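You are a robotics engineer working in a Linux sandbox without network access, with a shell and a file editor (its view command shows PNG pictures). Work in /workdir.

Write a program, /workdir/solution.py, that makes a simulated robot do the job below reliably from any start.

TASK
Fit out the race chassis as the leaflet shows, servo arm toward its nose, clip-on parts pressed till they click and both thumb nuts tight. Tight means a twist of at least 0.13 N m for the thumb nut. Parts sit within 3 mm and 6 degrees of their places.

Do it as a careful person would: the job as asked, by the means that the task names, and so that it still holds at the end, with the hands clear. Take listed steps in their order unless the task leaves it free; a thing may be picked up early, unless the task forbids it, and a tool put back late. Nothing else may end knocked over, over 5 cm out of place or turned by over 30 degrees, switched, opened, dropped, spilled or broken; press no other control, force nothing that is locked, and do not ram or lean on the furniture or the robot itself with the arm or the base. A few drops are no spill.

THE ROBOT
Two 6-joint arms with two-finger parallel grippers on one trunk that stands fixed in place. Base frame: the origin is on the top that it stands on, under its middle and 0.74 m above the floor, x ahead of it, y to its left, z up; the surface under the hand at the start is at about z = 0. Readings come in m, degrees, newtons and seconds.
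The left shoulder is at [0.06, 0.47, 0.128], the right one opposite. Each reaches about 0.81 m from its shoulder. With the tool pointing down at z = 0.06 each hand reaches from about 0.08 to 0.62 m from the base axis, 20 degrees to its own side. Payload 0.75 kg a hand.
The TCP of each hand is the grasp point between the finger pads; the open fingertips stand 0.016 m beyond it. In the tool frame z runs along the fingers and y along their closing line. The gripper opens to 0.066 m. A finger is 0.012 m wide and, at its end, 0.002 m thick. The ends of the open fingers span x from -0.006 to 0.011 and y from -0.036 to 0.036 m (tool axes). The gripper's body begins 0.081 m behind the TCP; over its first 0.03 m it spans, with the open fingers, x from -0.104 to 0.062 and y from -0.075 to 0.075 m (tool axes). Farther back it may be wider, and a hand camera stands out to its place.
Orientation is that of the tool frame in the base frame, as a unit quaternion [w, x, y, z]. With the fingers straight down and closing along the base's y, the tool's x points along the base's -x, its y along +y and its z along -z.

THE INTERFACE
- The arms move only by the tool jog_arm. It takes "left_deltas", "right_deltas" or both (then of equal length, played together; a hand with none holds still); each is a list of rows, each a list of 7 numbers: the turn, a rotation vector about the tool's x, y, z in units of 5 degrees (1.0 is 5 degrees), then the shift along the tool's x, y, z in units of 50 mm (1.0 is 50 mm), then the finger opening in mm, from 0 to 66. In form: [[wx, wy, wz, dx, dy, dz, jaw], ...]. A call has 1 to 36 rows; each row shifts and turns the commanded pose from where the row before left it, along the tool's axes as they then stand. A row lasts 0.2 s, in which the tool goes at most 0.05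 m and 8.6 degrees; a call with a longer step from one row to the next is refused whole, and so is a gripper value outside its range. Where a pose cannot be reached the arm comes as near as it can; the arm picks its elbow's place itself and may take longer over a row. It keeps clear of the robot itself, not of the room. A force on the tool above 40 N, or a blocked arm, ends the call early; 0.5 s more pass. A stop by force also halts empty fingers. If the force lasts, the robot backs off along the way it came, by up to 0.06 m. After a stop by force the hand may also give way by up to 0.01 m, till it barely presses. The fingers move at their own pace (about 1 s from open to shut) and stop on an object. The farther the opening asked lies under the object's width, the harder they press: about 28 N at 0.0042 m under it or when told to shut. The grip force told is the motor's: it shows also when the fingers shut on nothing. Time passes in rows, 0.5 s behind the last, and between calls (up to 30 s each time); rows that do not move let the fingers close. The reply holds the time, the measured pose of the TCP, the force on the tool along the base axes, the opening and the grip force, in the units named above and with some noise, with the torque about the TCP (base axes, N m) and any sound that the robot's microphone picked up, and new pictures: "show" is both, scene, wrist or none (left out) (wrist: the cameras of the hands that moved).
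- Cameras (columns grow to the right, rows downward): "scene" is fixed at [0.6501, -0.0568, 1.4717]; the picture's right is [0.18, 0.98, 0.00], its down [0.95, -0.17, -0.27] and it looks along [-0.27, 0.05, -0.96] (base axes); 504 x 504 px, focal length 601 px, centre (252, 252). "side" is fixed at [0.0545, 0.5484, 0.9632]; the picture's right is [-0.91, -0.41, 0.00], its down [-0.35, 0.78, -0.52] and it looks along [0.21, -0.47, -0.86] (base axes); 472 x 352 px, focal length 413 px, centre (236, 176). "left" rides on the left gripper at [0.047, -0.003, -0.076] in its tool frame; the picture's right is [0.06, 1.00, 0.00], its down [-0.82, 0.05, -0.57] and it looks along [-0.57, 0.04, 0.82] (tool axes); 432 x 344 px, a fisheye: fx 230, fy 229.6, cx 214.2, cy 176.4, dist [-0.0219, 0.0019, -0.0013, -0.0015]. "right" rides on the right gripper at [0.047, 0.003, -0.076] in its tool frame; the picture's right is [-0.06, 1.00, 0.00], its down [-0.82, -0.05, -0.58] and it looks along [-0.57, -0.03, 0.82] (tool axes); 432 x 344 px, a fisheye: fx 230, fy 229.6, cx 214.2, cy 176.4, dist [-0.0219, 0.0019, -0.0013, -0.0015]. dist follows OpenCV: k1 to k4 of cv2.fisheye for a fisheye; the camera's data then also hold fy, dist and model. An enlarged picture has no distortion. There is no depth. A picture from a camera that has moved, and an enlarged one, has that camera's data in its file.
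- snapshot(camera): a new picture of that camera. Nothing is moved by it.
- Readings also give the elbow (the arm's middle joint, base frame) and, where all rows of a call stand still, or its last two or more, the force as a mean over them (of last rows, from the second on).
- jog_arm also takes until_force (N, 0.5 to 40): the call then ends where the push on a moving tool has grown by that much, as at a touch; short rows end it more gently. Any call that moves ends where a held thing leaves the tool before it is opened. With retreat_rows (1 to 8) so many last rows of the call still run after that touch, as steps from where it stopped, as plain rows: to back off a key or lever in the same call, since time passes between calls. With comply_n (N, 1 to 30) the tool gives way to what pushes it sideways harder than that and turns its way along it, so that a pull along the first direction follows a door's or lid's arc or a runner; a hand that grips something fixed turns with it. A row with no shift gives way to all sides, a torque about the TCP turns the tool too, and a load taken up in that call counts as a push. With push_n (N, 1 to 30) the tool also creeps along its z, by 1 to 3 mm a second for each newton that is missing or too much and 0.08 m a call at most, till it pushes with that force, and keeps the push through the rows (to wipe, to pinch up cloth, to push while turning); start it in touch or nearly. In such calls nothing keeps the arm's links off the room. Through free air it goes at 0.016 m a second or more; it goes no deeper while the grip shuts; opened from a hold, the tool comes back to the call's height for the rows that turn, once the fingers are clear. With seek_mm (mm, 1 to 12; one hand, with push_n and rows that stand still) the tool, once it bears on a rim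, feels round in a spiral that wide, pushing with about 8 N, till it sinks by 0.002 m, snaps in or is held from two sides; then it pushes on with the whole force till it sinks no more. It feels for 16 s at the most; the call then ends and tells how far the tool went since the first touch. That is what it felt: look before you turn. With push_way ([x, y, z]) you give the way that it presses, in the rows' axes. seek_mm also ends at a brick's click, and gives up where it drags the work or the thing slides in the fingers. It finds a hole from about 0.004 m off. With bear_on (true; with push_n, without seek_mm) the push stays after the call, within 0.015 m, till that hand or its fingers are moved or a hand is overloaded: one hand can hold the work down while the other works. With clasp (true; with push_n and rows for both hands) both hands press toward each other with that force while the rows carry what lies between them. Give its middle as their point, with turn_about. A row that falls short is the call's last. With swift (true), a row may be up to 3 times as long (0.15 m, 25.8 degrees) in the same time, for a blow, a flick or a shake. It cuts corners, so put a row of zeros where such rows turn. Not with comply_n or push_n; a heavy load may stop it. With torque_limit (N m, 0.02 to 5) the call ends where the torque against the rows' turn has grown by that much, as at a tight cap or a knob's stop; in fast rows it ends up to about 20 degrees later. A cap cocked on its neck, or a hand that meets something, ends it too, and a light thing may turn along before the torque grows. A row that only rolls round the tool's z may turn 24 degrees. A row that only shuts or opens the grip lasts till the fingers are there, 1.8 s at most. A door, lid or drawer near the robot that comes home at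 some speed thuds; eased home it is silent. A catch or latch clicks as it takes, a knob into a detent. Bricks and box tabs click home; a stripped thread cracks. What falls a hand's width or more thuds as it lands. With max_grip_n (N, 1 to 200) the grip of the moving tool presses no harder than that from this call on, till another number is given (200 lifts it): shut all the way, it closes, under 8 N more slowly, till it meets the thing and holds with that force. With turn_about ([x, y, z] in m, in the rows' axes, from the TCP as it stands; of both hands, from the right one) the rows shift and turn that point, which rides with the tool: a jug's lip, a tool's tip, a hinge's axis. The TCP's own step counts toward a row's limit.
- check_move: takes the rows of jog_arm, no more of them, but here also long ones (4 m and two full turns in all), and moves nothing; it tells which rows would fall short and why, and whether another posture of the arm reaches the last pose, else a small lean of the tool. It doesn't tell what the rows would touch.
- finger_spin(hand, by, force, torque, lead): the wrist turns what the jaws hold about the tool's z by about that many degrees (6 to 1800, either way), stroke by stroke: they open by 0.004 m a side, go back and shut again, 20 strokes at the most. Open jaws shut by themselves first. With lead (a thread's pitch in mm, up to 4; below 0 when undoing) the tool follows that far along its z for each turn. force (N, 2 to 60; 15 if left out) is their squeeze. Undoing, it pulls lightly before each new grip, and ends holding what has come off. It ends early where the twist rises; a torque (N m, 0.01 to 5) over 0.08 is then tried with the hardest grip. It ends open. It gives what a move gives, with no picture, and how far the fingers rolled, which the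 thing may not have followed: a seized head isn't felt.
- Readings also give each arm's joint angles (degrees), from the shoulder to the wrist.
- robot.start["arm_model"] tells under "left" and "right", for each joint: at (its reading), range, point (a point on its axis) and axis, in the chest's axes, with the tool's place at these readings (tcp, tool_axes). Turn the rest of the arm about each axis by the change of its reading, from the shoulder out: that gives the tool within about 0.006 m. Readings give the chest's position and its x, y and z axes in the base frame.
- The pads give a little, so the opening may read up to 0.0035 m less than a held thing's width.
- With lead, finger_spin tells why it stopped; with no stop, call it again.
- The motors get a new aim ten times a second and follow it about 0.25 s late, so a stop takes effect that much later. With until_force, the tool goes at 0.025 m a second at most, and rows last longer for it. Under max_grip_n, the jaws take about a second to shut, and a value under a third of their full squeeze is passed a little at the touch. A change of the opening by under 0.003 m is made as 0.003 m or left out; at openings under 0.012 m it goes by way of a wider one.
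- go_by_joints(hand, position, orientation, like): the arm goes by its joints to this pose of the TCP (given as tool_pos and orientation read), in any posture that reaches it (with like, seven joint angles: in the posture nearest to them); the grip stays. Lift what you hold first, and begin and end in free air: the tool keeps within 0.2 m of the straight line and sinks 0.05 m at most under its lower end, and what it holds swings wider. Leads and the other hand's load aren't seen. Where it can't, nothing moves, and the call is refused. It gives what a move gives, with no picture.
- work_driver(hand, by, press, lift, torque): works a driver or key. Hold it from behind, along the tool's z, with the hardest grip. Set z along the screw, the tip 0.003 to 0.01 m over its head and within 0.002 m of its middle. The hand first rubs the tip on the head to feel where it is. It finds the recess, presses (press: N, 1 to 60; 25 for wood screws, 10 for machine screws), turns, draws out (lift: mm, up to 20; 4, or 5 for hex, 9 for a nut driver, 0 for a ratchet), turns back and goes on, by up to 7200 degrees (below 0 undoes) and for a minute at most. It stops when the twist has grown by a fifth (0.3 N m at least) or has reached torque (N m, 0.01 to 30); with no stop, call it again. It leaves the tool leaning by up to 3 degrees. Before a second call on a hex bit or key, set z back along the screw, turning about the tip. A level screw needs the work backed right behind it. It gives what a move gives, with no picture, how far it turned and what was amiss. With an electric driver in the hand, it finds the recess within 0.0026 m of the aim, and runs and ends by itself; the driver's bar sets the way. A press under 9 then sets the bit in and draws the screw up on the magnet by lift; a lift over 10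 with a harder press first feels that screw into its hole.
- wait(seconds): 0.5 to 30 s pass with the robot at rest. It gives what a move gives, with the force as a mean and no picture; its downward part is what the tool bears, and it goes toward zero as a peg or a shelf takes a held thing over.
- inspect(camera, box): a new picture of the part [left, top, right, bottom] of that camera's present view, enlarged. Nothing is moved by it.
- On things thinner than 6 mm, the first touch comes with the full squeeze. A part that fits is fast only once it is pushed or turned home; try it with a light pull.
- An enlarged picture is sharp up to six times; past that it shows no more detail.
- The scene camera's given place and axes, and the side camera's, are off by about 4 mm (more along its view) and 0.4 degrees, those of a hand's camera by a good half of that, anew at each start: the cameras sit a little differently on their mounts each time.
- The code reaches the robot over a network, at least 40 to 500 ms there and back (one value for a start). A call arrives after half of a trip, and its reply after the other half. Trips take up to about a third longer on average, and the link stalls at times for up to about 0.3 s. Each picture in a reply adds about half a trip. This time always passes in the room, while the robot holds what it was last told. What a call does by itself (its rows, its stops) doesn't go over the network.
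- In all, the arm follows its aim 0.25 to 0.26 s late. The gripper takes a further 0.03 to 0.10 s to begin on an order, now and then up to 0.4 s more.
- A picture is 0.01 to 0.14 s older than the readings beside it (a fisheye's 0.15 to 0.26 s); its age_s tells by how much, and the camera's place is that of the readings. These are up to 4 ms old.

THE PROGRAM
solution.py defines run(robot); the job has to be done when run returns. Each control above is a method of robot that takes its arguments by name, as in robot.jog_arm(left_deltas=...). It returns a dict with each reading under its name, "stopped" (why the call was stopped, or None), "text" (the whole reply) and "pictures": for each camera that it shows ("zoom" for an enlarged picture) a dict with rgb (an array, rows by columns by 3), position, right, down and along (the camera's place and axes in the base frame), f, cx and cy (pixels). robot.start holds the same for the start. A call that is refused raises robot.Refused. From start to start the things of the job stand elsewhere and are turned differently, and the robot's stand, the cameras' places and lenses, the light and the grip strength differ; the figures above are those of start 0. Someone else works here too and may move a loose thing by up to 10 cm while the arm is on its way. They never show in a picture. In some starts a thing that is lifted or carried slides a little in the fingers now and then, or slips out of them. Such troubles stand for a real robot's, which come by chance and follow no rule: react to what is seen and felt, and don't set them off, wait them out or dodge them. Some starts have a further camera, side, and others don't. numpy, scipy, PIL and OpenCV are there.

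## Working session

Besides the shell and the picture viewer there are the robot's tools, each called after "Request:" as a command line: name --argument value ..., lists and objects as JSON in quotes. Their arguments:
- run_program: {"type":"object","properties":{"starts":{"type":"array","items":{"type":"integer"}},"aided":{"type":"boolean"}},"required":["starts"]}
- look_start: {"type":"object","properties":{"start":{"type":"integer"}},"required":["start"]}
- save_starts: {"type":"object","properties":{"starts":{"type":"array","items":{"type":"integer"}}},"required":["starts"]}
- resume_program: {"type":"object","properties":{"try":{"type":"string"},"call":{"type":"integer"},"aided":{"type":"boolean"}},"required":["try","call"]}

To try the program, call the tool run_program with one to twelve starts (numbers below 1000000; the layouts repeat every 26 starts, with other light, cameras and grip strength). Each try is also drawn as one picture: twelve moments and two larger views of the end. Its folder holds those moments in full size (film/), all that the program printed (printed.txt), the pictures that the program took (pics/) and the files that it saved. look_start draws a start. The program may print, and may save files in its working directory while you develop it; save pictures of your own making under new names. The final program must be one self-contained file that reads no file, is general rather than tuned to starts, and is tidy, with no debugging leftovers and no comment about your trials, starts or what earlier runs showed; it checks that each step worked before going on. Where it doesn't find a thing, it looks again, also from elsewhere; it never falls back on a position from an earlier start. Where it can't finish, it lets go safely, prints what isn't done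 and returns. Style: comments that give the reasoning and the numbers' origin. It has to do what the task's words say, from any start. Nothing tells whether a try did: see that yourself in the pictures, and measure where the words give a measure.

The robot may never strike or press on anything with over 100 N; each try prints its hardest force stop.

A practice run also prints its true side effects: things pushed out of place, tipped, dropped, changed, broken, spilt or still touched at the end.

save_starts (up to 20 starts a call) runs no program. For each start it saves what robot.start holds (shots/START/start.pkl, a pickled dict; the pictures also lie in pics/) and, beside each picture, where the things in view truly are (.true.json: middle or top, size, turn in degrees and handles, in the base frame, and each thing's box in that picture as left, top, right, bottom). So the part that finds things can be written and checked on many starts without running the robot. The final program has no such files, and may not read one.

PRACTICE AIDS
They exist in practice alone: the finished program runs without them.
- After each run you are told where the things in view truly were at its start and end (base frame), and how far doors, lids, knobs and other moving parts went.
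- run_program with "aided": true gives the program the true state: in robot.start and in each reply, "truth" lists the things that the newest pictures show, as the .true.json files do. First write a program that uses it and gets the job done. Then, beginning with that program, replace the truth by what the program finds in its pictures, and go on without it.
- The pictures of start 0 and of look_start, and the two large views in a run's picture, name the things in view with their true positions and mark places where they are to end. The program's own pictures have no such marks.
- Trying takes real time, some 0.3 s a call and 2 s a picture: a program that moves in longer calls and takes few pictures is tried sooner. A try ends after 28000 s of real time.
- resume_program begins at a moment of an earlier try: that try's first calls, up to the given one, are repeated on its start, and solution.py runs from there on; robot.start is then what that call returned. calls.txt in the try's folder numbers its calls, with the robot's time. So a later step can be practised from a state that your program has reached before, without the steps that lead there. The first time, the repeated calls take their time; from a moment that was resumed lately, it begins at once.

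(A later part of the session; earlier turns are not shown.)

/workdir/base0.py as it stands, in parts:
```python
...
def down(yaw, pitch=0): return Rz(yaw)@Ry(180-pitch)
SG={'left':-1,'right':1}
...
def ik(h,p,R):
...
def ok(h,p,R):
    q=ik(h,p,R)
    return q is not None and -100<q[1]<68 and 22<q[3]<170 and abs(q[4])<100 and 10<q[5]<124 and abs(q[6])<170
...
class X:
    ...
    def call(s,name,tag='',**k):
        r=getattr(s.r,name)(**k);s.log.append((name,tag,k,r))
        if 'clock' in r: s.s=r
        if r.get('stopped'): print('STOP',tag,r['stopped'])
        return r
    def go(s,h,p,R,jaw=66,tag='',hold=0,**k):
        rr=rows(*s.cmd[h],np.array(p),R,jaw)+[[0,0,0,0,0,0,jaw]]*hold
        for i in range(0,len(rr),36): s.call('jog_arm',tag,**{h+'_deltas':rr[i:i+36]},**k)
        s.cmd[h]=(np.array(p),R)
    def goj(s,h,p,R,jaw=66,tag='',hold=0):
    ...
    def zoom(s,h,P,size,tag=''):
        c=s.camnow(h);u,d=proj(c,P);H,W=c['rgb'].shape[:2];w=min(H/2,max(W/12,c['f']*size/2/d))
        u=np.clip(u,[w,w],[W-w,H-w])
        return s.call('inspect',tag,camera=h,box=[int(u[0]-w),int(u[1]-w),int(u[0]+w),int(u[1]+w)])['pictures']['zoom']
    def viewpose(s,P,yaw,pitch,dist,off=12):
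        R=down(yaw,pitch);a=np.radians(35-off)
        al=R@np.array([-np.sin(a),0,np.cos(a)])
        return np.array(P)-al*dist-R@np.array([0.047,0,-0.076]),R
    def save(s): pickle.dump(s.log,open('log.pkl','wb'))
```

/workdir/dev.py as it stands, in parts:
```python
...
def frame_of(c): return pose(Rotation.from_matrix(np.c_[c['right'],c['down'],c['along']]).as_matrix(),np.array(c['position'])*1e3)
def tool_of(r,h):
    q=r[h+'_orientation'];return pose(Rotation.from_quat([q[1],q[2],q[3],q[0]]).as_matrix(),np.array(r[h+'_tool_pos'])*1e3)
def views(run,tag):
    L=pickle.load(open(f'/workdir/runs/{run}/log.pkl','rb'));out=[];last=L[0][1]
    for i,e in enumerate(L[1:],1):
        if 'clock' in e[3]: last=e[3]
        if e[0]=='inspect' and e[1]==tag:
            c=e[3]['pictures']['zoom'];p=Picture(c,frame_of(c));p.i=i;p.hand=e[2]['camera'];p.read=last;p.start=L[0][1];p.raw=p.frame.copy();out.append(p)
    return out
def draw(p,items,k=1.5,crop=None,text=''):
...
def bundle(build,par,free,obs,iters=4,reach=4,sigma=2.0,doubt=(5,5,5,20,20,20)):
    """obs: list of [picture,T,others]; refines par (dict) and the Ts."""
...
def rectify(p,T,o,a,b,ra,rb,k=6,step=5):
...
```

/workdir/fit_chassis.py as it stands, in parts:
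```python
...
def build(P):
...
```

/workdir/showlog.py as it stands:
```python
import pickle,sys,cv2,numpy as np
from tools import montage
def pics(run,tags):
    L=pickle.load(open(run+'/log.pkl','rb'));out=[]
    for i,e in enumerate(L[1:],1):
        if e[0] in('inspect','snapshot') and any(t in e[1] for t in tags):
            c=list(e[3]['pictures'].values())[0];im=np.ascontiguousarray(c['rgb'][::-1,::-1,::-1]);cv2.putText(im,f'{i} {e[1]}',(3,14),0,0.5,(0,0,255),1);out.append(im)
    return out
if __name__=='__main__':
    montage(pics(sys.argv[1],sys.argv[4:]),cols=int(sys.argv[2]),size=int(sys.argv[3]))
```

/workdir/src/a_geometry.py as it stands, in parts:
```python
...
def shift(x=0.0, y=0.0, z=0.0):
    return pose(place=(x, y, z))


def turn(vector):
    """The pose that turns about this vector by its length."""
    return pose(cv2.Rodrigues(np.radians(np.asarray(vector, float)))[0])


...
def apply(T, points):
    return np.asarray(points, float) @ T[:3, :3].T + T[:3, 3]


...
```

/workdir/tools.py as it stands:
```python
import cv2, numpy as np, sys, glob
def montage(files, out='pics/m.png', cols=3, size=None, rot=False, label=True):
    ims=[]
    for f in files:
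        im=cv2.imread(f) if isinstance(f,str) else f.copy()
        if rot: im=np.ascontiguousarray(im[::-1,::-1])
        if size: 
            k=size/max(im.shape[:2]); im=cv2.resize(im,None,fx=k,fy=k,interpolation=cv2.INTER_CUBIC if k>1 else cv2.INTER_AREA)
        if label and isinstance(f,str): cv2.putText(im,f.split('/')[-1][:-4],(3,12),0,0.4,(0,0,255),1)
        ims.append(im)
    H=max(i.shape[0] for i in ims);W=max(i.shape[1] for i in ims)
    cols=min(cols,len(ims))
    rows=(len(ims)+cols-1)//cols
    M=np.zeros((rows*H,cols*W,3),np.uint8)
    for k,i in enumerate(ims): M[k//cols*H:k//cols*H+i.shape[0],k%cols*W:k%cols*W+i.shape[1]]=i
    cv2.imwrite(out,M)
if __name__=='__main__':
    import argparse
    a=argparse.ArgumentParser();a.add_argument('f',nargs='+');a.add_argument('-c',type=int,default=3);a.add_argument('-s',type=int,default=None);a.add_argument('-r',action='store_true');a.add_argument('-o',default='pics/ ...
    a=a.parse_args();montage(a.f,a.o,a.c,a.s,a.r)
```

View /workdir/pics/m.png

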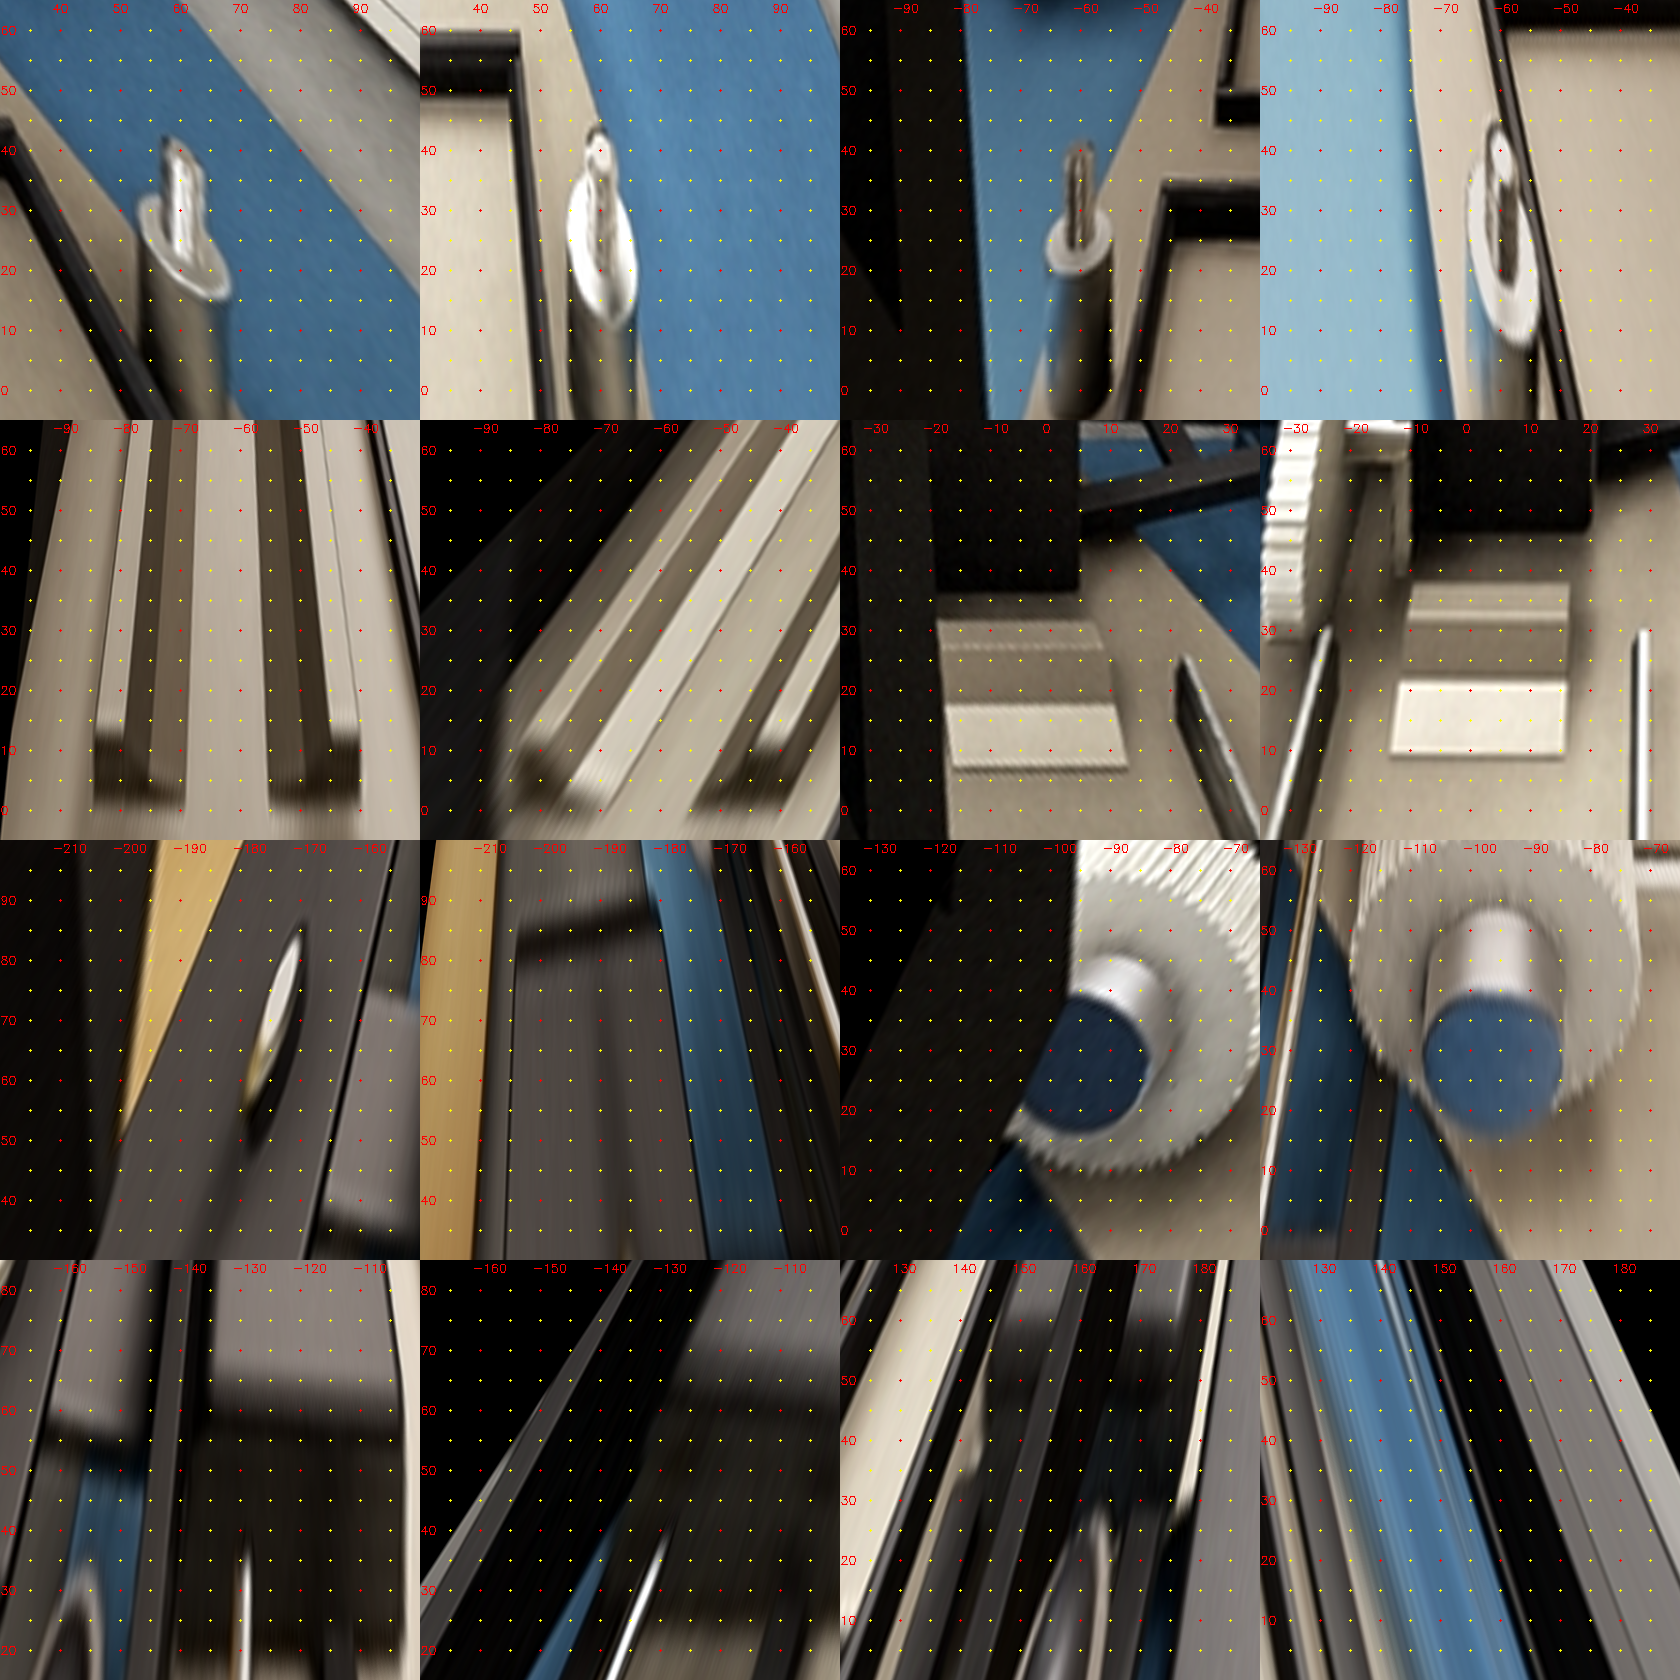

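```bash
cd /workdir; export OMP_NUM_THREADS=1 OPENBLAS_NUM_THREADS=1
cat > t1.py <<'E'
from fit_chassis import *
V=views('009_start4','chassis');P,Ts=pickle.load(open('ch1.pkl','rb'));obs=[[p,T] for p,T in zip(V,Ts)]
P.update(all=1,ru=-29,eu=29,rv=68,ev=68,sv=112,su=0,bx=103,by=54,bh=8,rx=31,ry=41,rh=6,ex=44,ey=47,eh=6,sx=47,sy=27,sh=12,wall=3,y4=-142,y5=135)
N=dict(pd=11,pu=60,ph=25,td=4.5,th=37,td2=3,th2=39,gd=5,gu=16,gv=-177,wh=60,gh=68,gd2=3,gh2=70,mv=-62,mu=0,c0=7,c1=13,ch1=4,c2=18,ch2=10,c3=22.5,cl=15,e0=27,eh1=4,e1=28.5,eh2=6,e2=30,el=15,wx=48,wy=34,wv=-181,gbx=39,gby=40,gbh=46,gbv=-119,gbr=3,fbx=36,fby=44,fbh=22,fbv=156,fbr=3,rt0=20,rt1=33,rth=73,rtv=-142.5,ft0=18,ft1=30,fth=62,ftv=158,spd=52,spv=-96,spz=28,sp0=-38,sp1=-30)
P.update(N)
P=bundle(build,P,list(N),obs,iters=4,reach=7)
P=bundle(build,P,list(N),obs,iters=3,reach=4)
P=bundle(build,P,list(N)+['x1','y0','y1','x2','y2','x5','x3','y3','x4','chx','chz'],obs,iters=3,reach=2.5)
pickle.dump((P,[o[1] for o in obs]),open('ch2.pkl','wb'))
S=build(P)
montage([draw(p,[(S,T)],2) for p,T in [obs[5],obs[15],obs[35],obs[55]]],cols=2)
E
time python3 t1.py
```

```text
support 0.77 min 0.42 rms 0.50 pd=10.68 pu=60.06 ph=25.13 td=4.74 th=39.78(~0.4) td2=2.76 th2=40.78 gd=5.48 gu=15.98 gv=-175.91 wh=58.84 gh=68.00(~2.0) gd2=3.27 gh2=70.46(~0.3) mv=-61.86 mu=-0.05 c0=6.71 c1=11.76(~0.5) ch1=3.67(~0.6) c2=17.33 ch2=10.89 c3=22.36 cl=15.20 e0=26.46 eh1=0.76(~0.4) e1=28.08 eh2=10.55 e2=28.20 el=15.75 wx=48.26 wy=33.96 wv=-180.91 gbx=36.16 gby=39.92 gbh=46.20(~1.1) gbv=-119.95 gbr=2.18(~0.3) fbx=33.53 fby=41.94 fbh=25.54(~1.6) fbv=155.04 fbr=2.42 rt0=13.36 rt1=35.65 rth=71.49 rtv=-141.95 ft0=12.10 ft1=35.46 fth=63.20 ftv=158.05 spd=51.47 spv=-95.98 spz=27.43 sp0=-38.09 sp1=-30.79
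support 0.77 min 0.43 rms 0.39 pd=10.71 pu=60.03 ph=24.62 td=4.81 th=39.33(~0.3) td2=2.91 th2=40.16 gd=5.27 gu=15.98 gv=-175.93 wh=58.59 gh=67.89(~0.7) gd2=3.29 gh2=70.16(~0.3) mv=-61.93 mu=-0.05 c0=6.78 c1=12.26(~0.6) ch1=4.29(~0.6) c2=17.32 ch2=10.48 c3=22.35 cl=15.04 e0=26.51 eh1=1.86(~0.4) e1=27.94 eh2=11.41 e2=28.00 el=15.44 wx=47.96 wy=33.86 wv=-180.92 gbx=35.66 gby=39.82 gbh=47.32(~0.7) gbv=-119.97 gbr=1.97 fbx=33.40 fby=41.85 fbh=29.28 fbv=155.21 fbr=1.89(~0.3) rt0=11.93 rt1=37.29 rth=71.18 rtv=-141.97 ft0=10.83 ft1=38.05 fth=62.60 ftv=158.12 spd=51.56 spv=-96.04 spz=27.01 sp0=-38.10 sp1=-30.86
support 0.77 min 0.43 rms 0.36 pd=10.71 pu=59.95 ph=24.59 td=4.84 th=38.95(~0.6) td2=2.77 th2=39.92 gd=5.28 gu=15.95 gv=-175.72 wh=58.57 gh=67.79(~0.8) gd2=3.28 gh2=70.09(~0.3) mv=-61.84 mu=-0.05 c0=6.77 c1=12.41(~0.6) ch1=4.53(~0.7) c2=17.30 ch2=10.46 c3=22.32 cl=15.01 e0=26.47 eh1=3.63(~0.4) e1=27.85 eh2=11.64 e2=27.86 el=15.22 wx=47.83 wy=33.78 wv=-180.69 gbx=35.66 gby=39.79 gbh=47.63(~0.9) gbv=-119.83 gbr=1.83 fbx=33.46 fby=41.32 fbh=29.47(~1.6) fbv=154.83 fbr=1.72(~0.4) rt0=11.15 rt1=38.19 rth=71.04 rtv=-141.82 ft0=10.14 ft1=39.24 fth=62.38 ftv=158.10 spd=51.53 spv=-95.92 spz=27.02 sp0=-38.02 sp1=-30.79 x1=67.84 y0=-18.74 y1=18.93 x2=53.86 y2=93.21 x5=19.06 x3=47.32 y3=-82.34(~0.6) x4=23.49 chx=1.65(~0.4) chz=1.11
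real	1m22.583s
user	1m19.080s
sys	0m3.464s
```

View /workdir/pics/m.png

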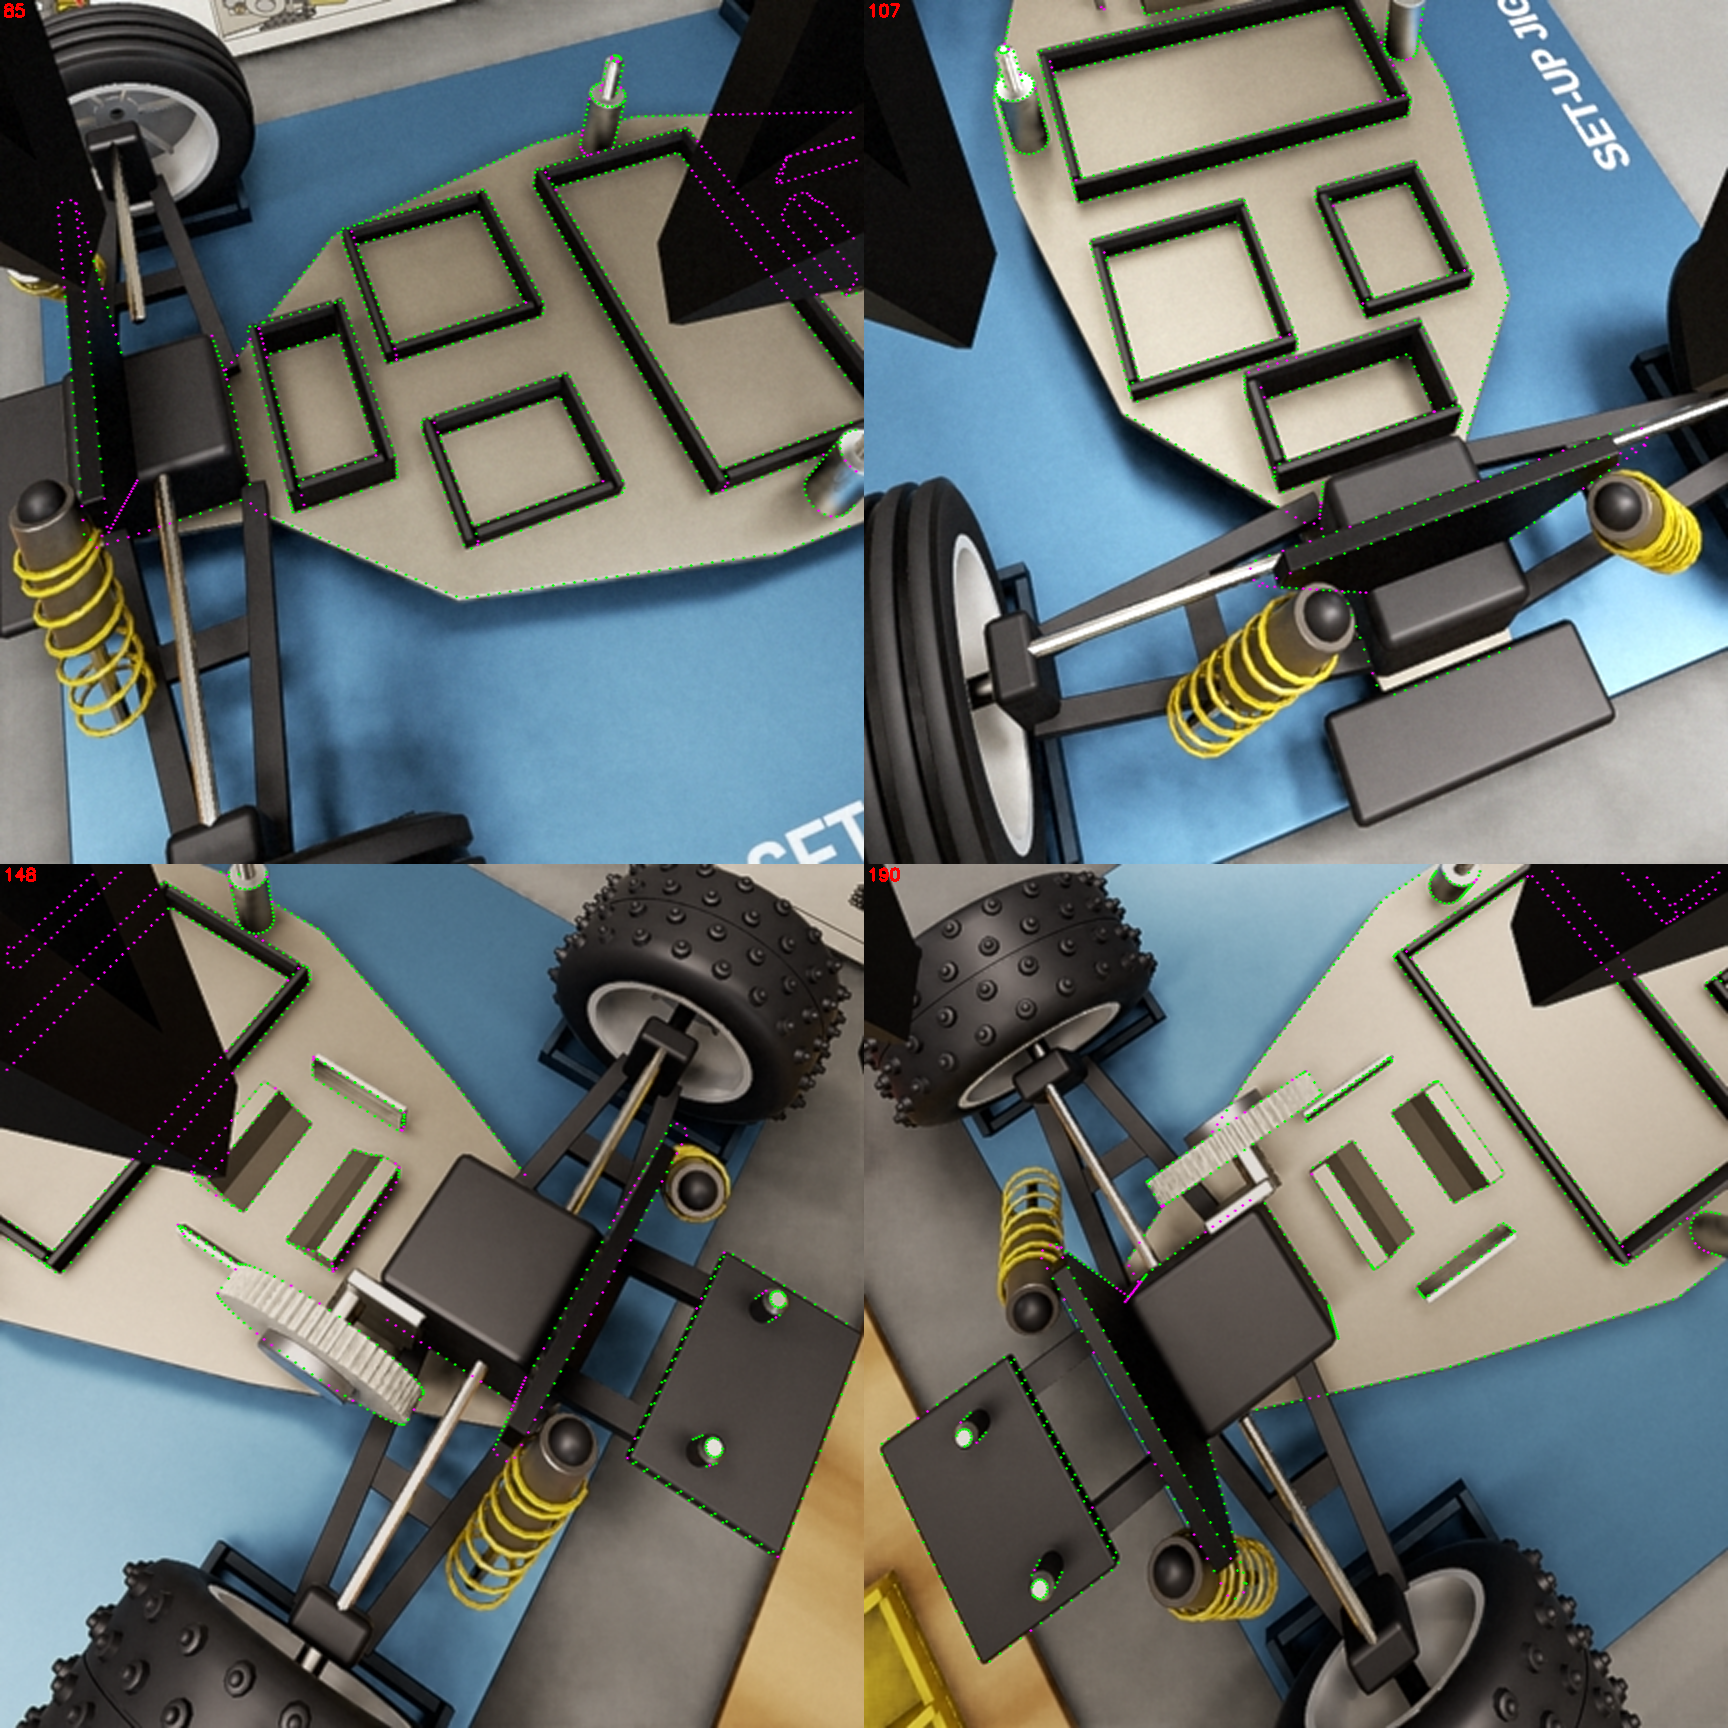

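```bash
cd /workdir; export OMP_NUM_THREADS=1 OPENBLAS_NUM_THREADS=1
cat > t3.py <<'E'
from fit_chassis import *
from scipy.optimize import least_squares
import base0
np.set_printoptions(precision=2,suppress=True,linewidth=200)
V=views('009_start4','chassis');P,Ts=pickle.load(open('ch2.pkl','rb'))
def chain(h,q):
    s=base0.SG[h];T=shift(60,-470*s,128);out=[]
    for pre,ax,a in [((0,0,0),Z*s,q[0]),((0,0,0),Y,q[1]),((59.55,0,300),Y,q[2]),((0,0,200),Z*s,q[3]),((0,0,100),Y,q[4]),((0,0,105),Z*s,q[5])]:
        T=T@shift(*pre);out.append((T[:3,3].copy(),T[:3,:3]@ax));T=T@turn(ax*a)
    return T@shift(0,0,94.8),out
def grav(h,q):
    T,o=chain(h,q);pts=[(o[1][0]+o[2][0])/2,(o[2][0]+o[4][0])/2,apply(T,(-10,0,-110))];m=[0.8,0.7,0.9]
    return np.array([sum(np.cross(p-o[j][0],[0,0,-9.81*mm])@o[j][1] for k,(p,mm) in enumerate(zip(pts,m)) if j<=(1,3,5)[k])/1e3 for j in range(6)])
D=[]
for p,T in zip(V,Ts):
    h=p.hand;M=inv(tool_of(p.start,h))@frame_of(p.start['pictures'][h]);tool=p.raw@inv(M)
    q=base0.ik(h,tool[:3,3]/1e3,tool[:3,:3])[[0,1,3,4,5,6]]
    D.append(dict(h=h,q=q,M=M,cam=inv(T)@p.raw,g=grav(h,q),raw=p.raw))
for i,d in enumerate(D): d['dir']=np.sign(d['q']-D[i-1]['q'])*(i%30>0)
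def ex(x): return shift(*x[3:])@turn(x[:3])
def run(feat,show=False):
    nf=len(feat(D[0]))
    def res(x):
        C=shift(325,-6,22)@ex(x[:6]);r=[]
        for d in D:
            y=x[6:].reshape(2,-1)[int(d['h']=='right')]
            q=d['q']+(y[6:].reshape(nf,6)*feat(d)).sum(0)
            cam=chain(d['h'],q)[0]@d['M']@ex(y[:6])
            r.append(gap(C@d['cam'],cam,(0,0,250)))
        r=np.array(r);run.r=r
        return np.r_[(r/[.2,.2,.2,.7,.7,.7]).ravel(),x/10]
    x=least_squares(res,np.zeros(6+2*(6+6*nf)),loss='soft_l1').x
    print('rms',np.sqrt((run.r**2).mean(0)),'chassis',x[:6])
    for y in x[6:].reshape(2,-1): print(y.reshape(-1,6))
    return x
print(np.sqrt(np.mean([gap(shift(325,-6,22)@d['cam'],d['raw'])**2 for d in D],0)))
print(np.array([d['g'] for d in D]).std(0),np.array([d['g'] for d in D]).mean(0))
run(lambda d:[np.ones(6)])
run(lambda d:[np.ones(6),d['g']])
run(lambda d:[np.ones(6),d['g'],np.tanh(d['g']/0.05),d['dir']])
run(lambda d:[np.ones(6),d['g'],np.tanh(d['g']/0.05),d['dir'],np.sin(np.radians(d['q'])),np.cos(np.radians(d['q']))])
E
time python3 t3.py
```

```text
[1.13 1.81 2.35 3.65 9.34 5.22]
[0.   0.9  0.15 0.12 0.11 0.  ] [ 0.    7.12  3.68  0.01  0.05 -0.  ]
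rms [0.99 0.24 0.1  0.35 0.48 0.55] chassis [ -0.22  -0.03  -0.13   1.51 -10.2    5.04]
[[ 0.04  0.42 -0.41 -0.1  -0.54  0.36]
 [ 0.8   0.09  0.   -1.17 -1.44  0.66]]
[[-0.12  0.54 -1.01 -0.3  -0.19 -4.25]
 [ 0.8   0.27 -0.45 -2.25 -0.08 -1.36]]
rms [0.99 0.23 0.1  0.34 0.46 0.49] chassis [ -0.19  -0.05  -0.14   2.59 -10.56   4.13]
[[ 0.05  0.41 -0.38 -0.09 -0.49  0.26]
 [ 0.73  0.7  -0.58 -1.19 -1.44  0.62]
 [ 0.   -0.05  0.1  -0.06 -0.12 -0.57]]
[[-0.12  0.56 -1.06 -0.31 -0.77 -3.27]
 [ 0.68  0.44 -0.93 -2.26 -0.08 -1.42]
 [-0.   -0.02  0.12  0.32  0.02  1.78]]
rms [0.99 0.24 0.1  0.31 0.45 0.48] chassis [ -0.17  -0.06  -0.14   2.56 -10.5    4.22]
[[ 0.06  0.42 -0.39 -0.08 -0.37  0.04]
 [ 0.74  0.33 -0.3  -1.21 -1.45  0.63]
 [ 0.   -0.05  0.11 -0.15  0.1   0.  ]
 [-0.    0.33 -0.3   0.   -0.05 -0.09]
 [-0.02 -0.01 -0.   -0.02 -0.01 -0.02]]
[[-0.11  0.56 -1.06 -0.3  -0.72 -3.32]
 [ 0.69  0.2  -0.36 -2.26 -0.11 -1.41]
 [-0.   -0.02  0.07  0.51  0.25 -0.01]
 [-0.    0.2  -0.36 -0.03 -0.04  0.21]
 [-0.01 -0.01 -0.    0.   -0.01 -0.02]]
rms [0.99 0.23 0.09 0.23 0.43 0.47] chassis [ -0.19  -0.09  -0.18   3.49 -11.43   3.58]
[[-0.    0.42 -0.38 -0.04  0.54 -1.12]
 [ 0.18  1.07 -1.23 -1.71 -1.81  0.58]
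 [ 0.   -0.35  0.55  0.83  0.22  0.01]
 [ 0.    1.07 -1.23  0.02 -0.03 -0.34]
 [-0.   -0.   -0.   -0.01 -0.01 -0.03]
 [ 0.1   1.84  0.24  0.66  0.11  0.  ]
 [ 0.89  0.35 -0.13  0.48 -0.57  0.04]]
[[-0.12  0.56 -1.07 -0.35 -0.83 -2.86]
 [ 0.85  0.79 -1.28 -2.51 -0.06 -1.47]
 [-0.   -0.37  0.59  0.66  0.44 -0.01]
 [ 0.    0.79 -1.28 -0.01 -0.03  0.2 ]
 [ 0.   -0.01  0.01  0.01 -0.01 -0.03]
 [-0.31  2.13  0.02  0.02 -0.13  0.02]
 [-0.05  0.47  0.02  0.21 -0.3  -0.02]]
real	0m44.520s
user	0m44.403s
sys	0m0.080s
```

```bash
cd /workdir; export OMP_NUM_THREADS=1 OPENBLAS_NUM_THREADS=1
python3 - <<'E'
s=open('t3.py').read()
s=s[:s.index("run(lambda d:[np.ones(6)])")]
open('armfit.py','w').write(s)
exec(s)
run(lambda d:[np.ones(6)])
r=run.r;bad=np.abs(r[:,:3]).max(1)>0.6
print(np.nonzero(bad)[0],r[bad]);print(np.sqrt((r[~bad]**2).mean(0)))
E
cat base0.py > solution.py; cat >> solution.py <<'E'
def run(robot):
    x=X(robot)
    x.goj('right',[0.3,-0.35,0.3],down(0))
    x.goj('left',[0.3,0.35,0.3],down(0))
    for h in SG:
        for jaw in (66,40,20,0):
            x.go(h,*x.cmd[h],jaw=jaw,hold=6)
            x.call('inspect','own',camera=h,box=[70,56,358,344])
            if jaw in(40,0): x.call('inspect','own',camera=h,box=[144,100,284,240])
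        x.go(h,*x.cmd[h],jaw=66,hold=6)
    P=np.array([0.3,0.12,0.25])
    for pitch in (50,):
        p,R=x.viewpose(P+[0,0,0.04],90,pitch,0.26,15);print(ok('right',p,R),p)
        x.goj('right',p,R)
    for yaw,jaw in((0,30),(45,30),(90,30),(-90,30),(-90,66),(-90,0),(-135,30)):
        x.goj('left',P,down(yaw),jaw=jaw,hold=6)
        x.zoom('right',P+[0,0,0.045],0.17,'other')
        if yaw in(0,-90): x.zoom('right',P,0.06,'other')
    x.save()
E
```

```text
[1.13 1.81 2.35 3.65 9.34 5.22]
[0.   0.9  0.15 0.12 0.11 0.  ] [ 0.    7.12  3.68  0.01  0.05 -0.  ]
rms [0.99 0.24 0.1  0.35 0.48 0.55] chassis [ -0.22  -0.03  -0.13   1.51 -10.2    5.04]
[[ 0.04  0.42 -0.41 -0.1  -0.54  0.36]
 [ 0.8   0.09  0.   -1.17 -1.44  0.66]]
[[-0.12  0.54 -1.01 -0.3  -0.19 -4.25]
 [ 0.8   0.27 -0.45 -2.25 -0.08 -1.36]]
[40 44] [[ 1.28 -0.18  0.05 -0.05  0.3  -3.04]
 [ 7.49 -1.64 -0.67 -1.13 -3.14 -1.75]]
[0.09 0.11 0.05 0.33 0.25 0.32]
```

Request:
run_program --starts '[4]'

```text
start 4: the program ran to its end; ended at 67 s after 43 calls; force stops 0; side effects: none; picture: runs/010_start4/film.png
truly, at the start (base frame, m): steering servo middle [0.235, 0.271, 0.028], turned -174.0 degrees; radio receiver middle [0.205, 0.348, 0.014], turned 35.0 degrees; speed controller middle [0.351, 0.284, 0.017], turned 154.0 degrees; brushless motor middle [0.235, -0.371, 0.024], turned -90.0 degrees; race battery middle [0.213, -0.273, 0.019], turned -180.0 degrees; battery brace middle [0.443, -0.362, 0.014], turned -90.0 degrees; buggy wing middle [0.411, -0.288, 0.02], turned -90.0 degrees; servo arm middle [0.413, 0.255, 0.013], turned -78.0 degrees; receiver cover middle [0.274, 0.36, 0.017], turned -137.0 degrees; cooling fan middle [0.365, 0.372, 0.012], turned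 -44.0 degrees; heat sink middle [0.478, -0.418, 0.019], turned -128.0 degrees; thumb nut middle [0.469, 0.266, 0.013], turned -167.0 degrees; thumb nut middle [0.425, 0.316, 0.013], turned -85.0 degrees; wing clamp middle [0.427, 0.368, 0.013], turned -85.0 degrees; race chassis middle [0.325, -0.015, 0.052], turned -90.0 degrees; set-up jig middle [0.325, -0.004, 0.007], turned -90.0 degrees
truly, at the end (base frame, m): steering servo middle [0.235, 0.271, 0.028], turned -174.0 degrees; radio receiver middle [0.205, 0.348, 0.014], turned 35.0 degrees; speed controller middle [0.351, 0.284, 0.017], turned 154.0 degrees; brushless motor middle [0.235, -0.371, 0.024], turned -90.0 degrees; race battery middle [0.213, -0.273, 0.019], turned -180.0 degrees; battery brace middle [0.443, -0.362, 0.014], turned -90.0 degrees; buggy wing middle [0.411, -0.288, 0.02], turned -90.0 degrees; servo arm middle [0.413, 0.255, 0.013], turned -78.0 degrees; receiver cover middle [0.274, 0.36, 0.017], turned -137.0 degrees; cooling fan middle [0.365, 0.372, 0.012], turned -44.0 degrees; heat sink middle [0.478, -0.418, 0.019], turned -128.0 degrees; thumb nut middle [0.469, 0.266, 0.013], turned -167.0 degrees; thumb nut middle [0.425, 0.316, 0.013], turned -85.0 degrees; wing clamp middle [0.427, 0.368, 0.013], turned -85.0 degrees; race chassis middle [0.325, -0.015, 0.052], turned -90.0 degrees; set-up jig middle [0.325, -0.004, 0.007], turned -90.0 degrees
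True [ 0.3    -0.0359  0.3661]
```

```bash
cd /workdir; python3 showlog.py runs/010_start4 6 330 own other; head -c 600 runs/010_start4/printed.txt
```

```text
True [ 0.3    -0.0359  0.3661]
```

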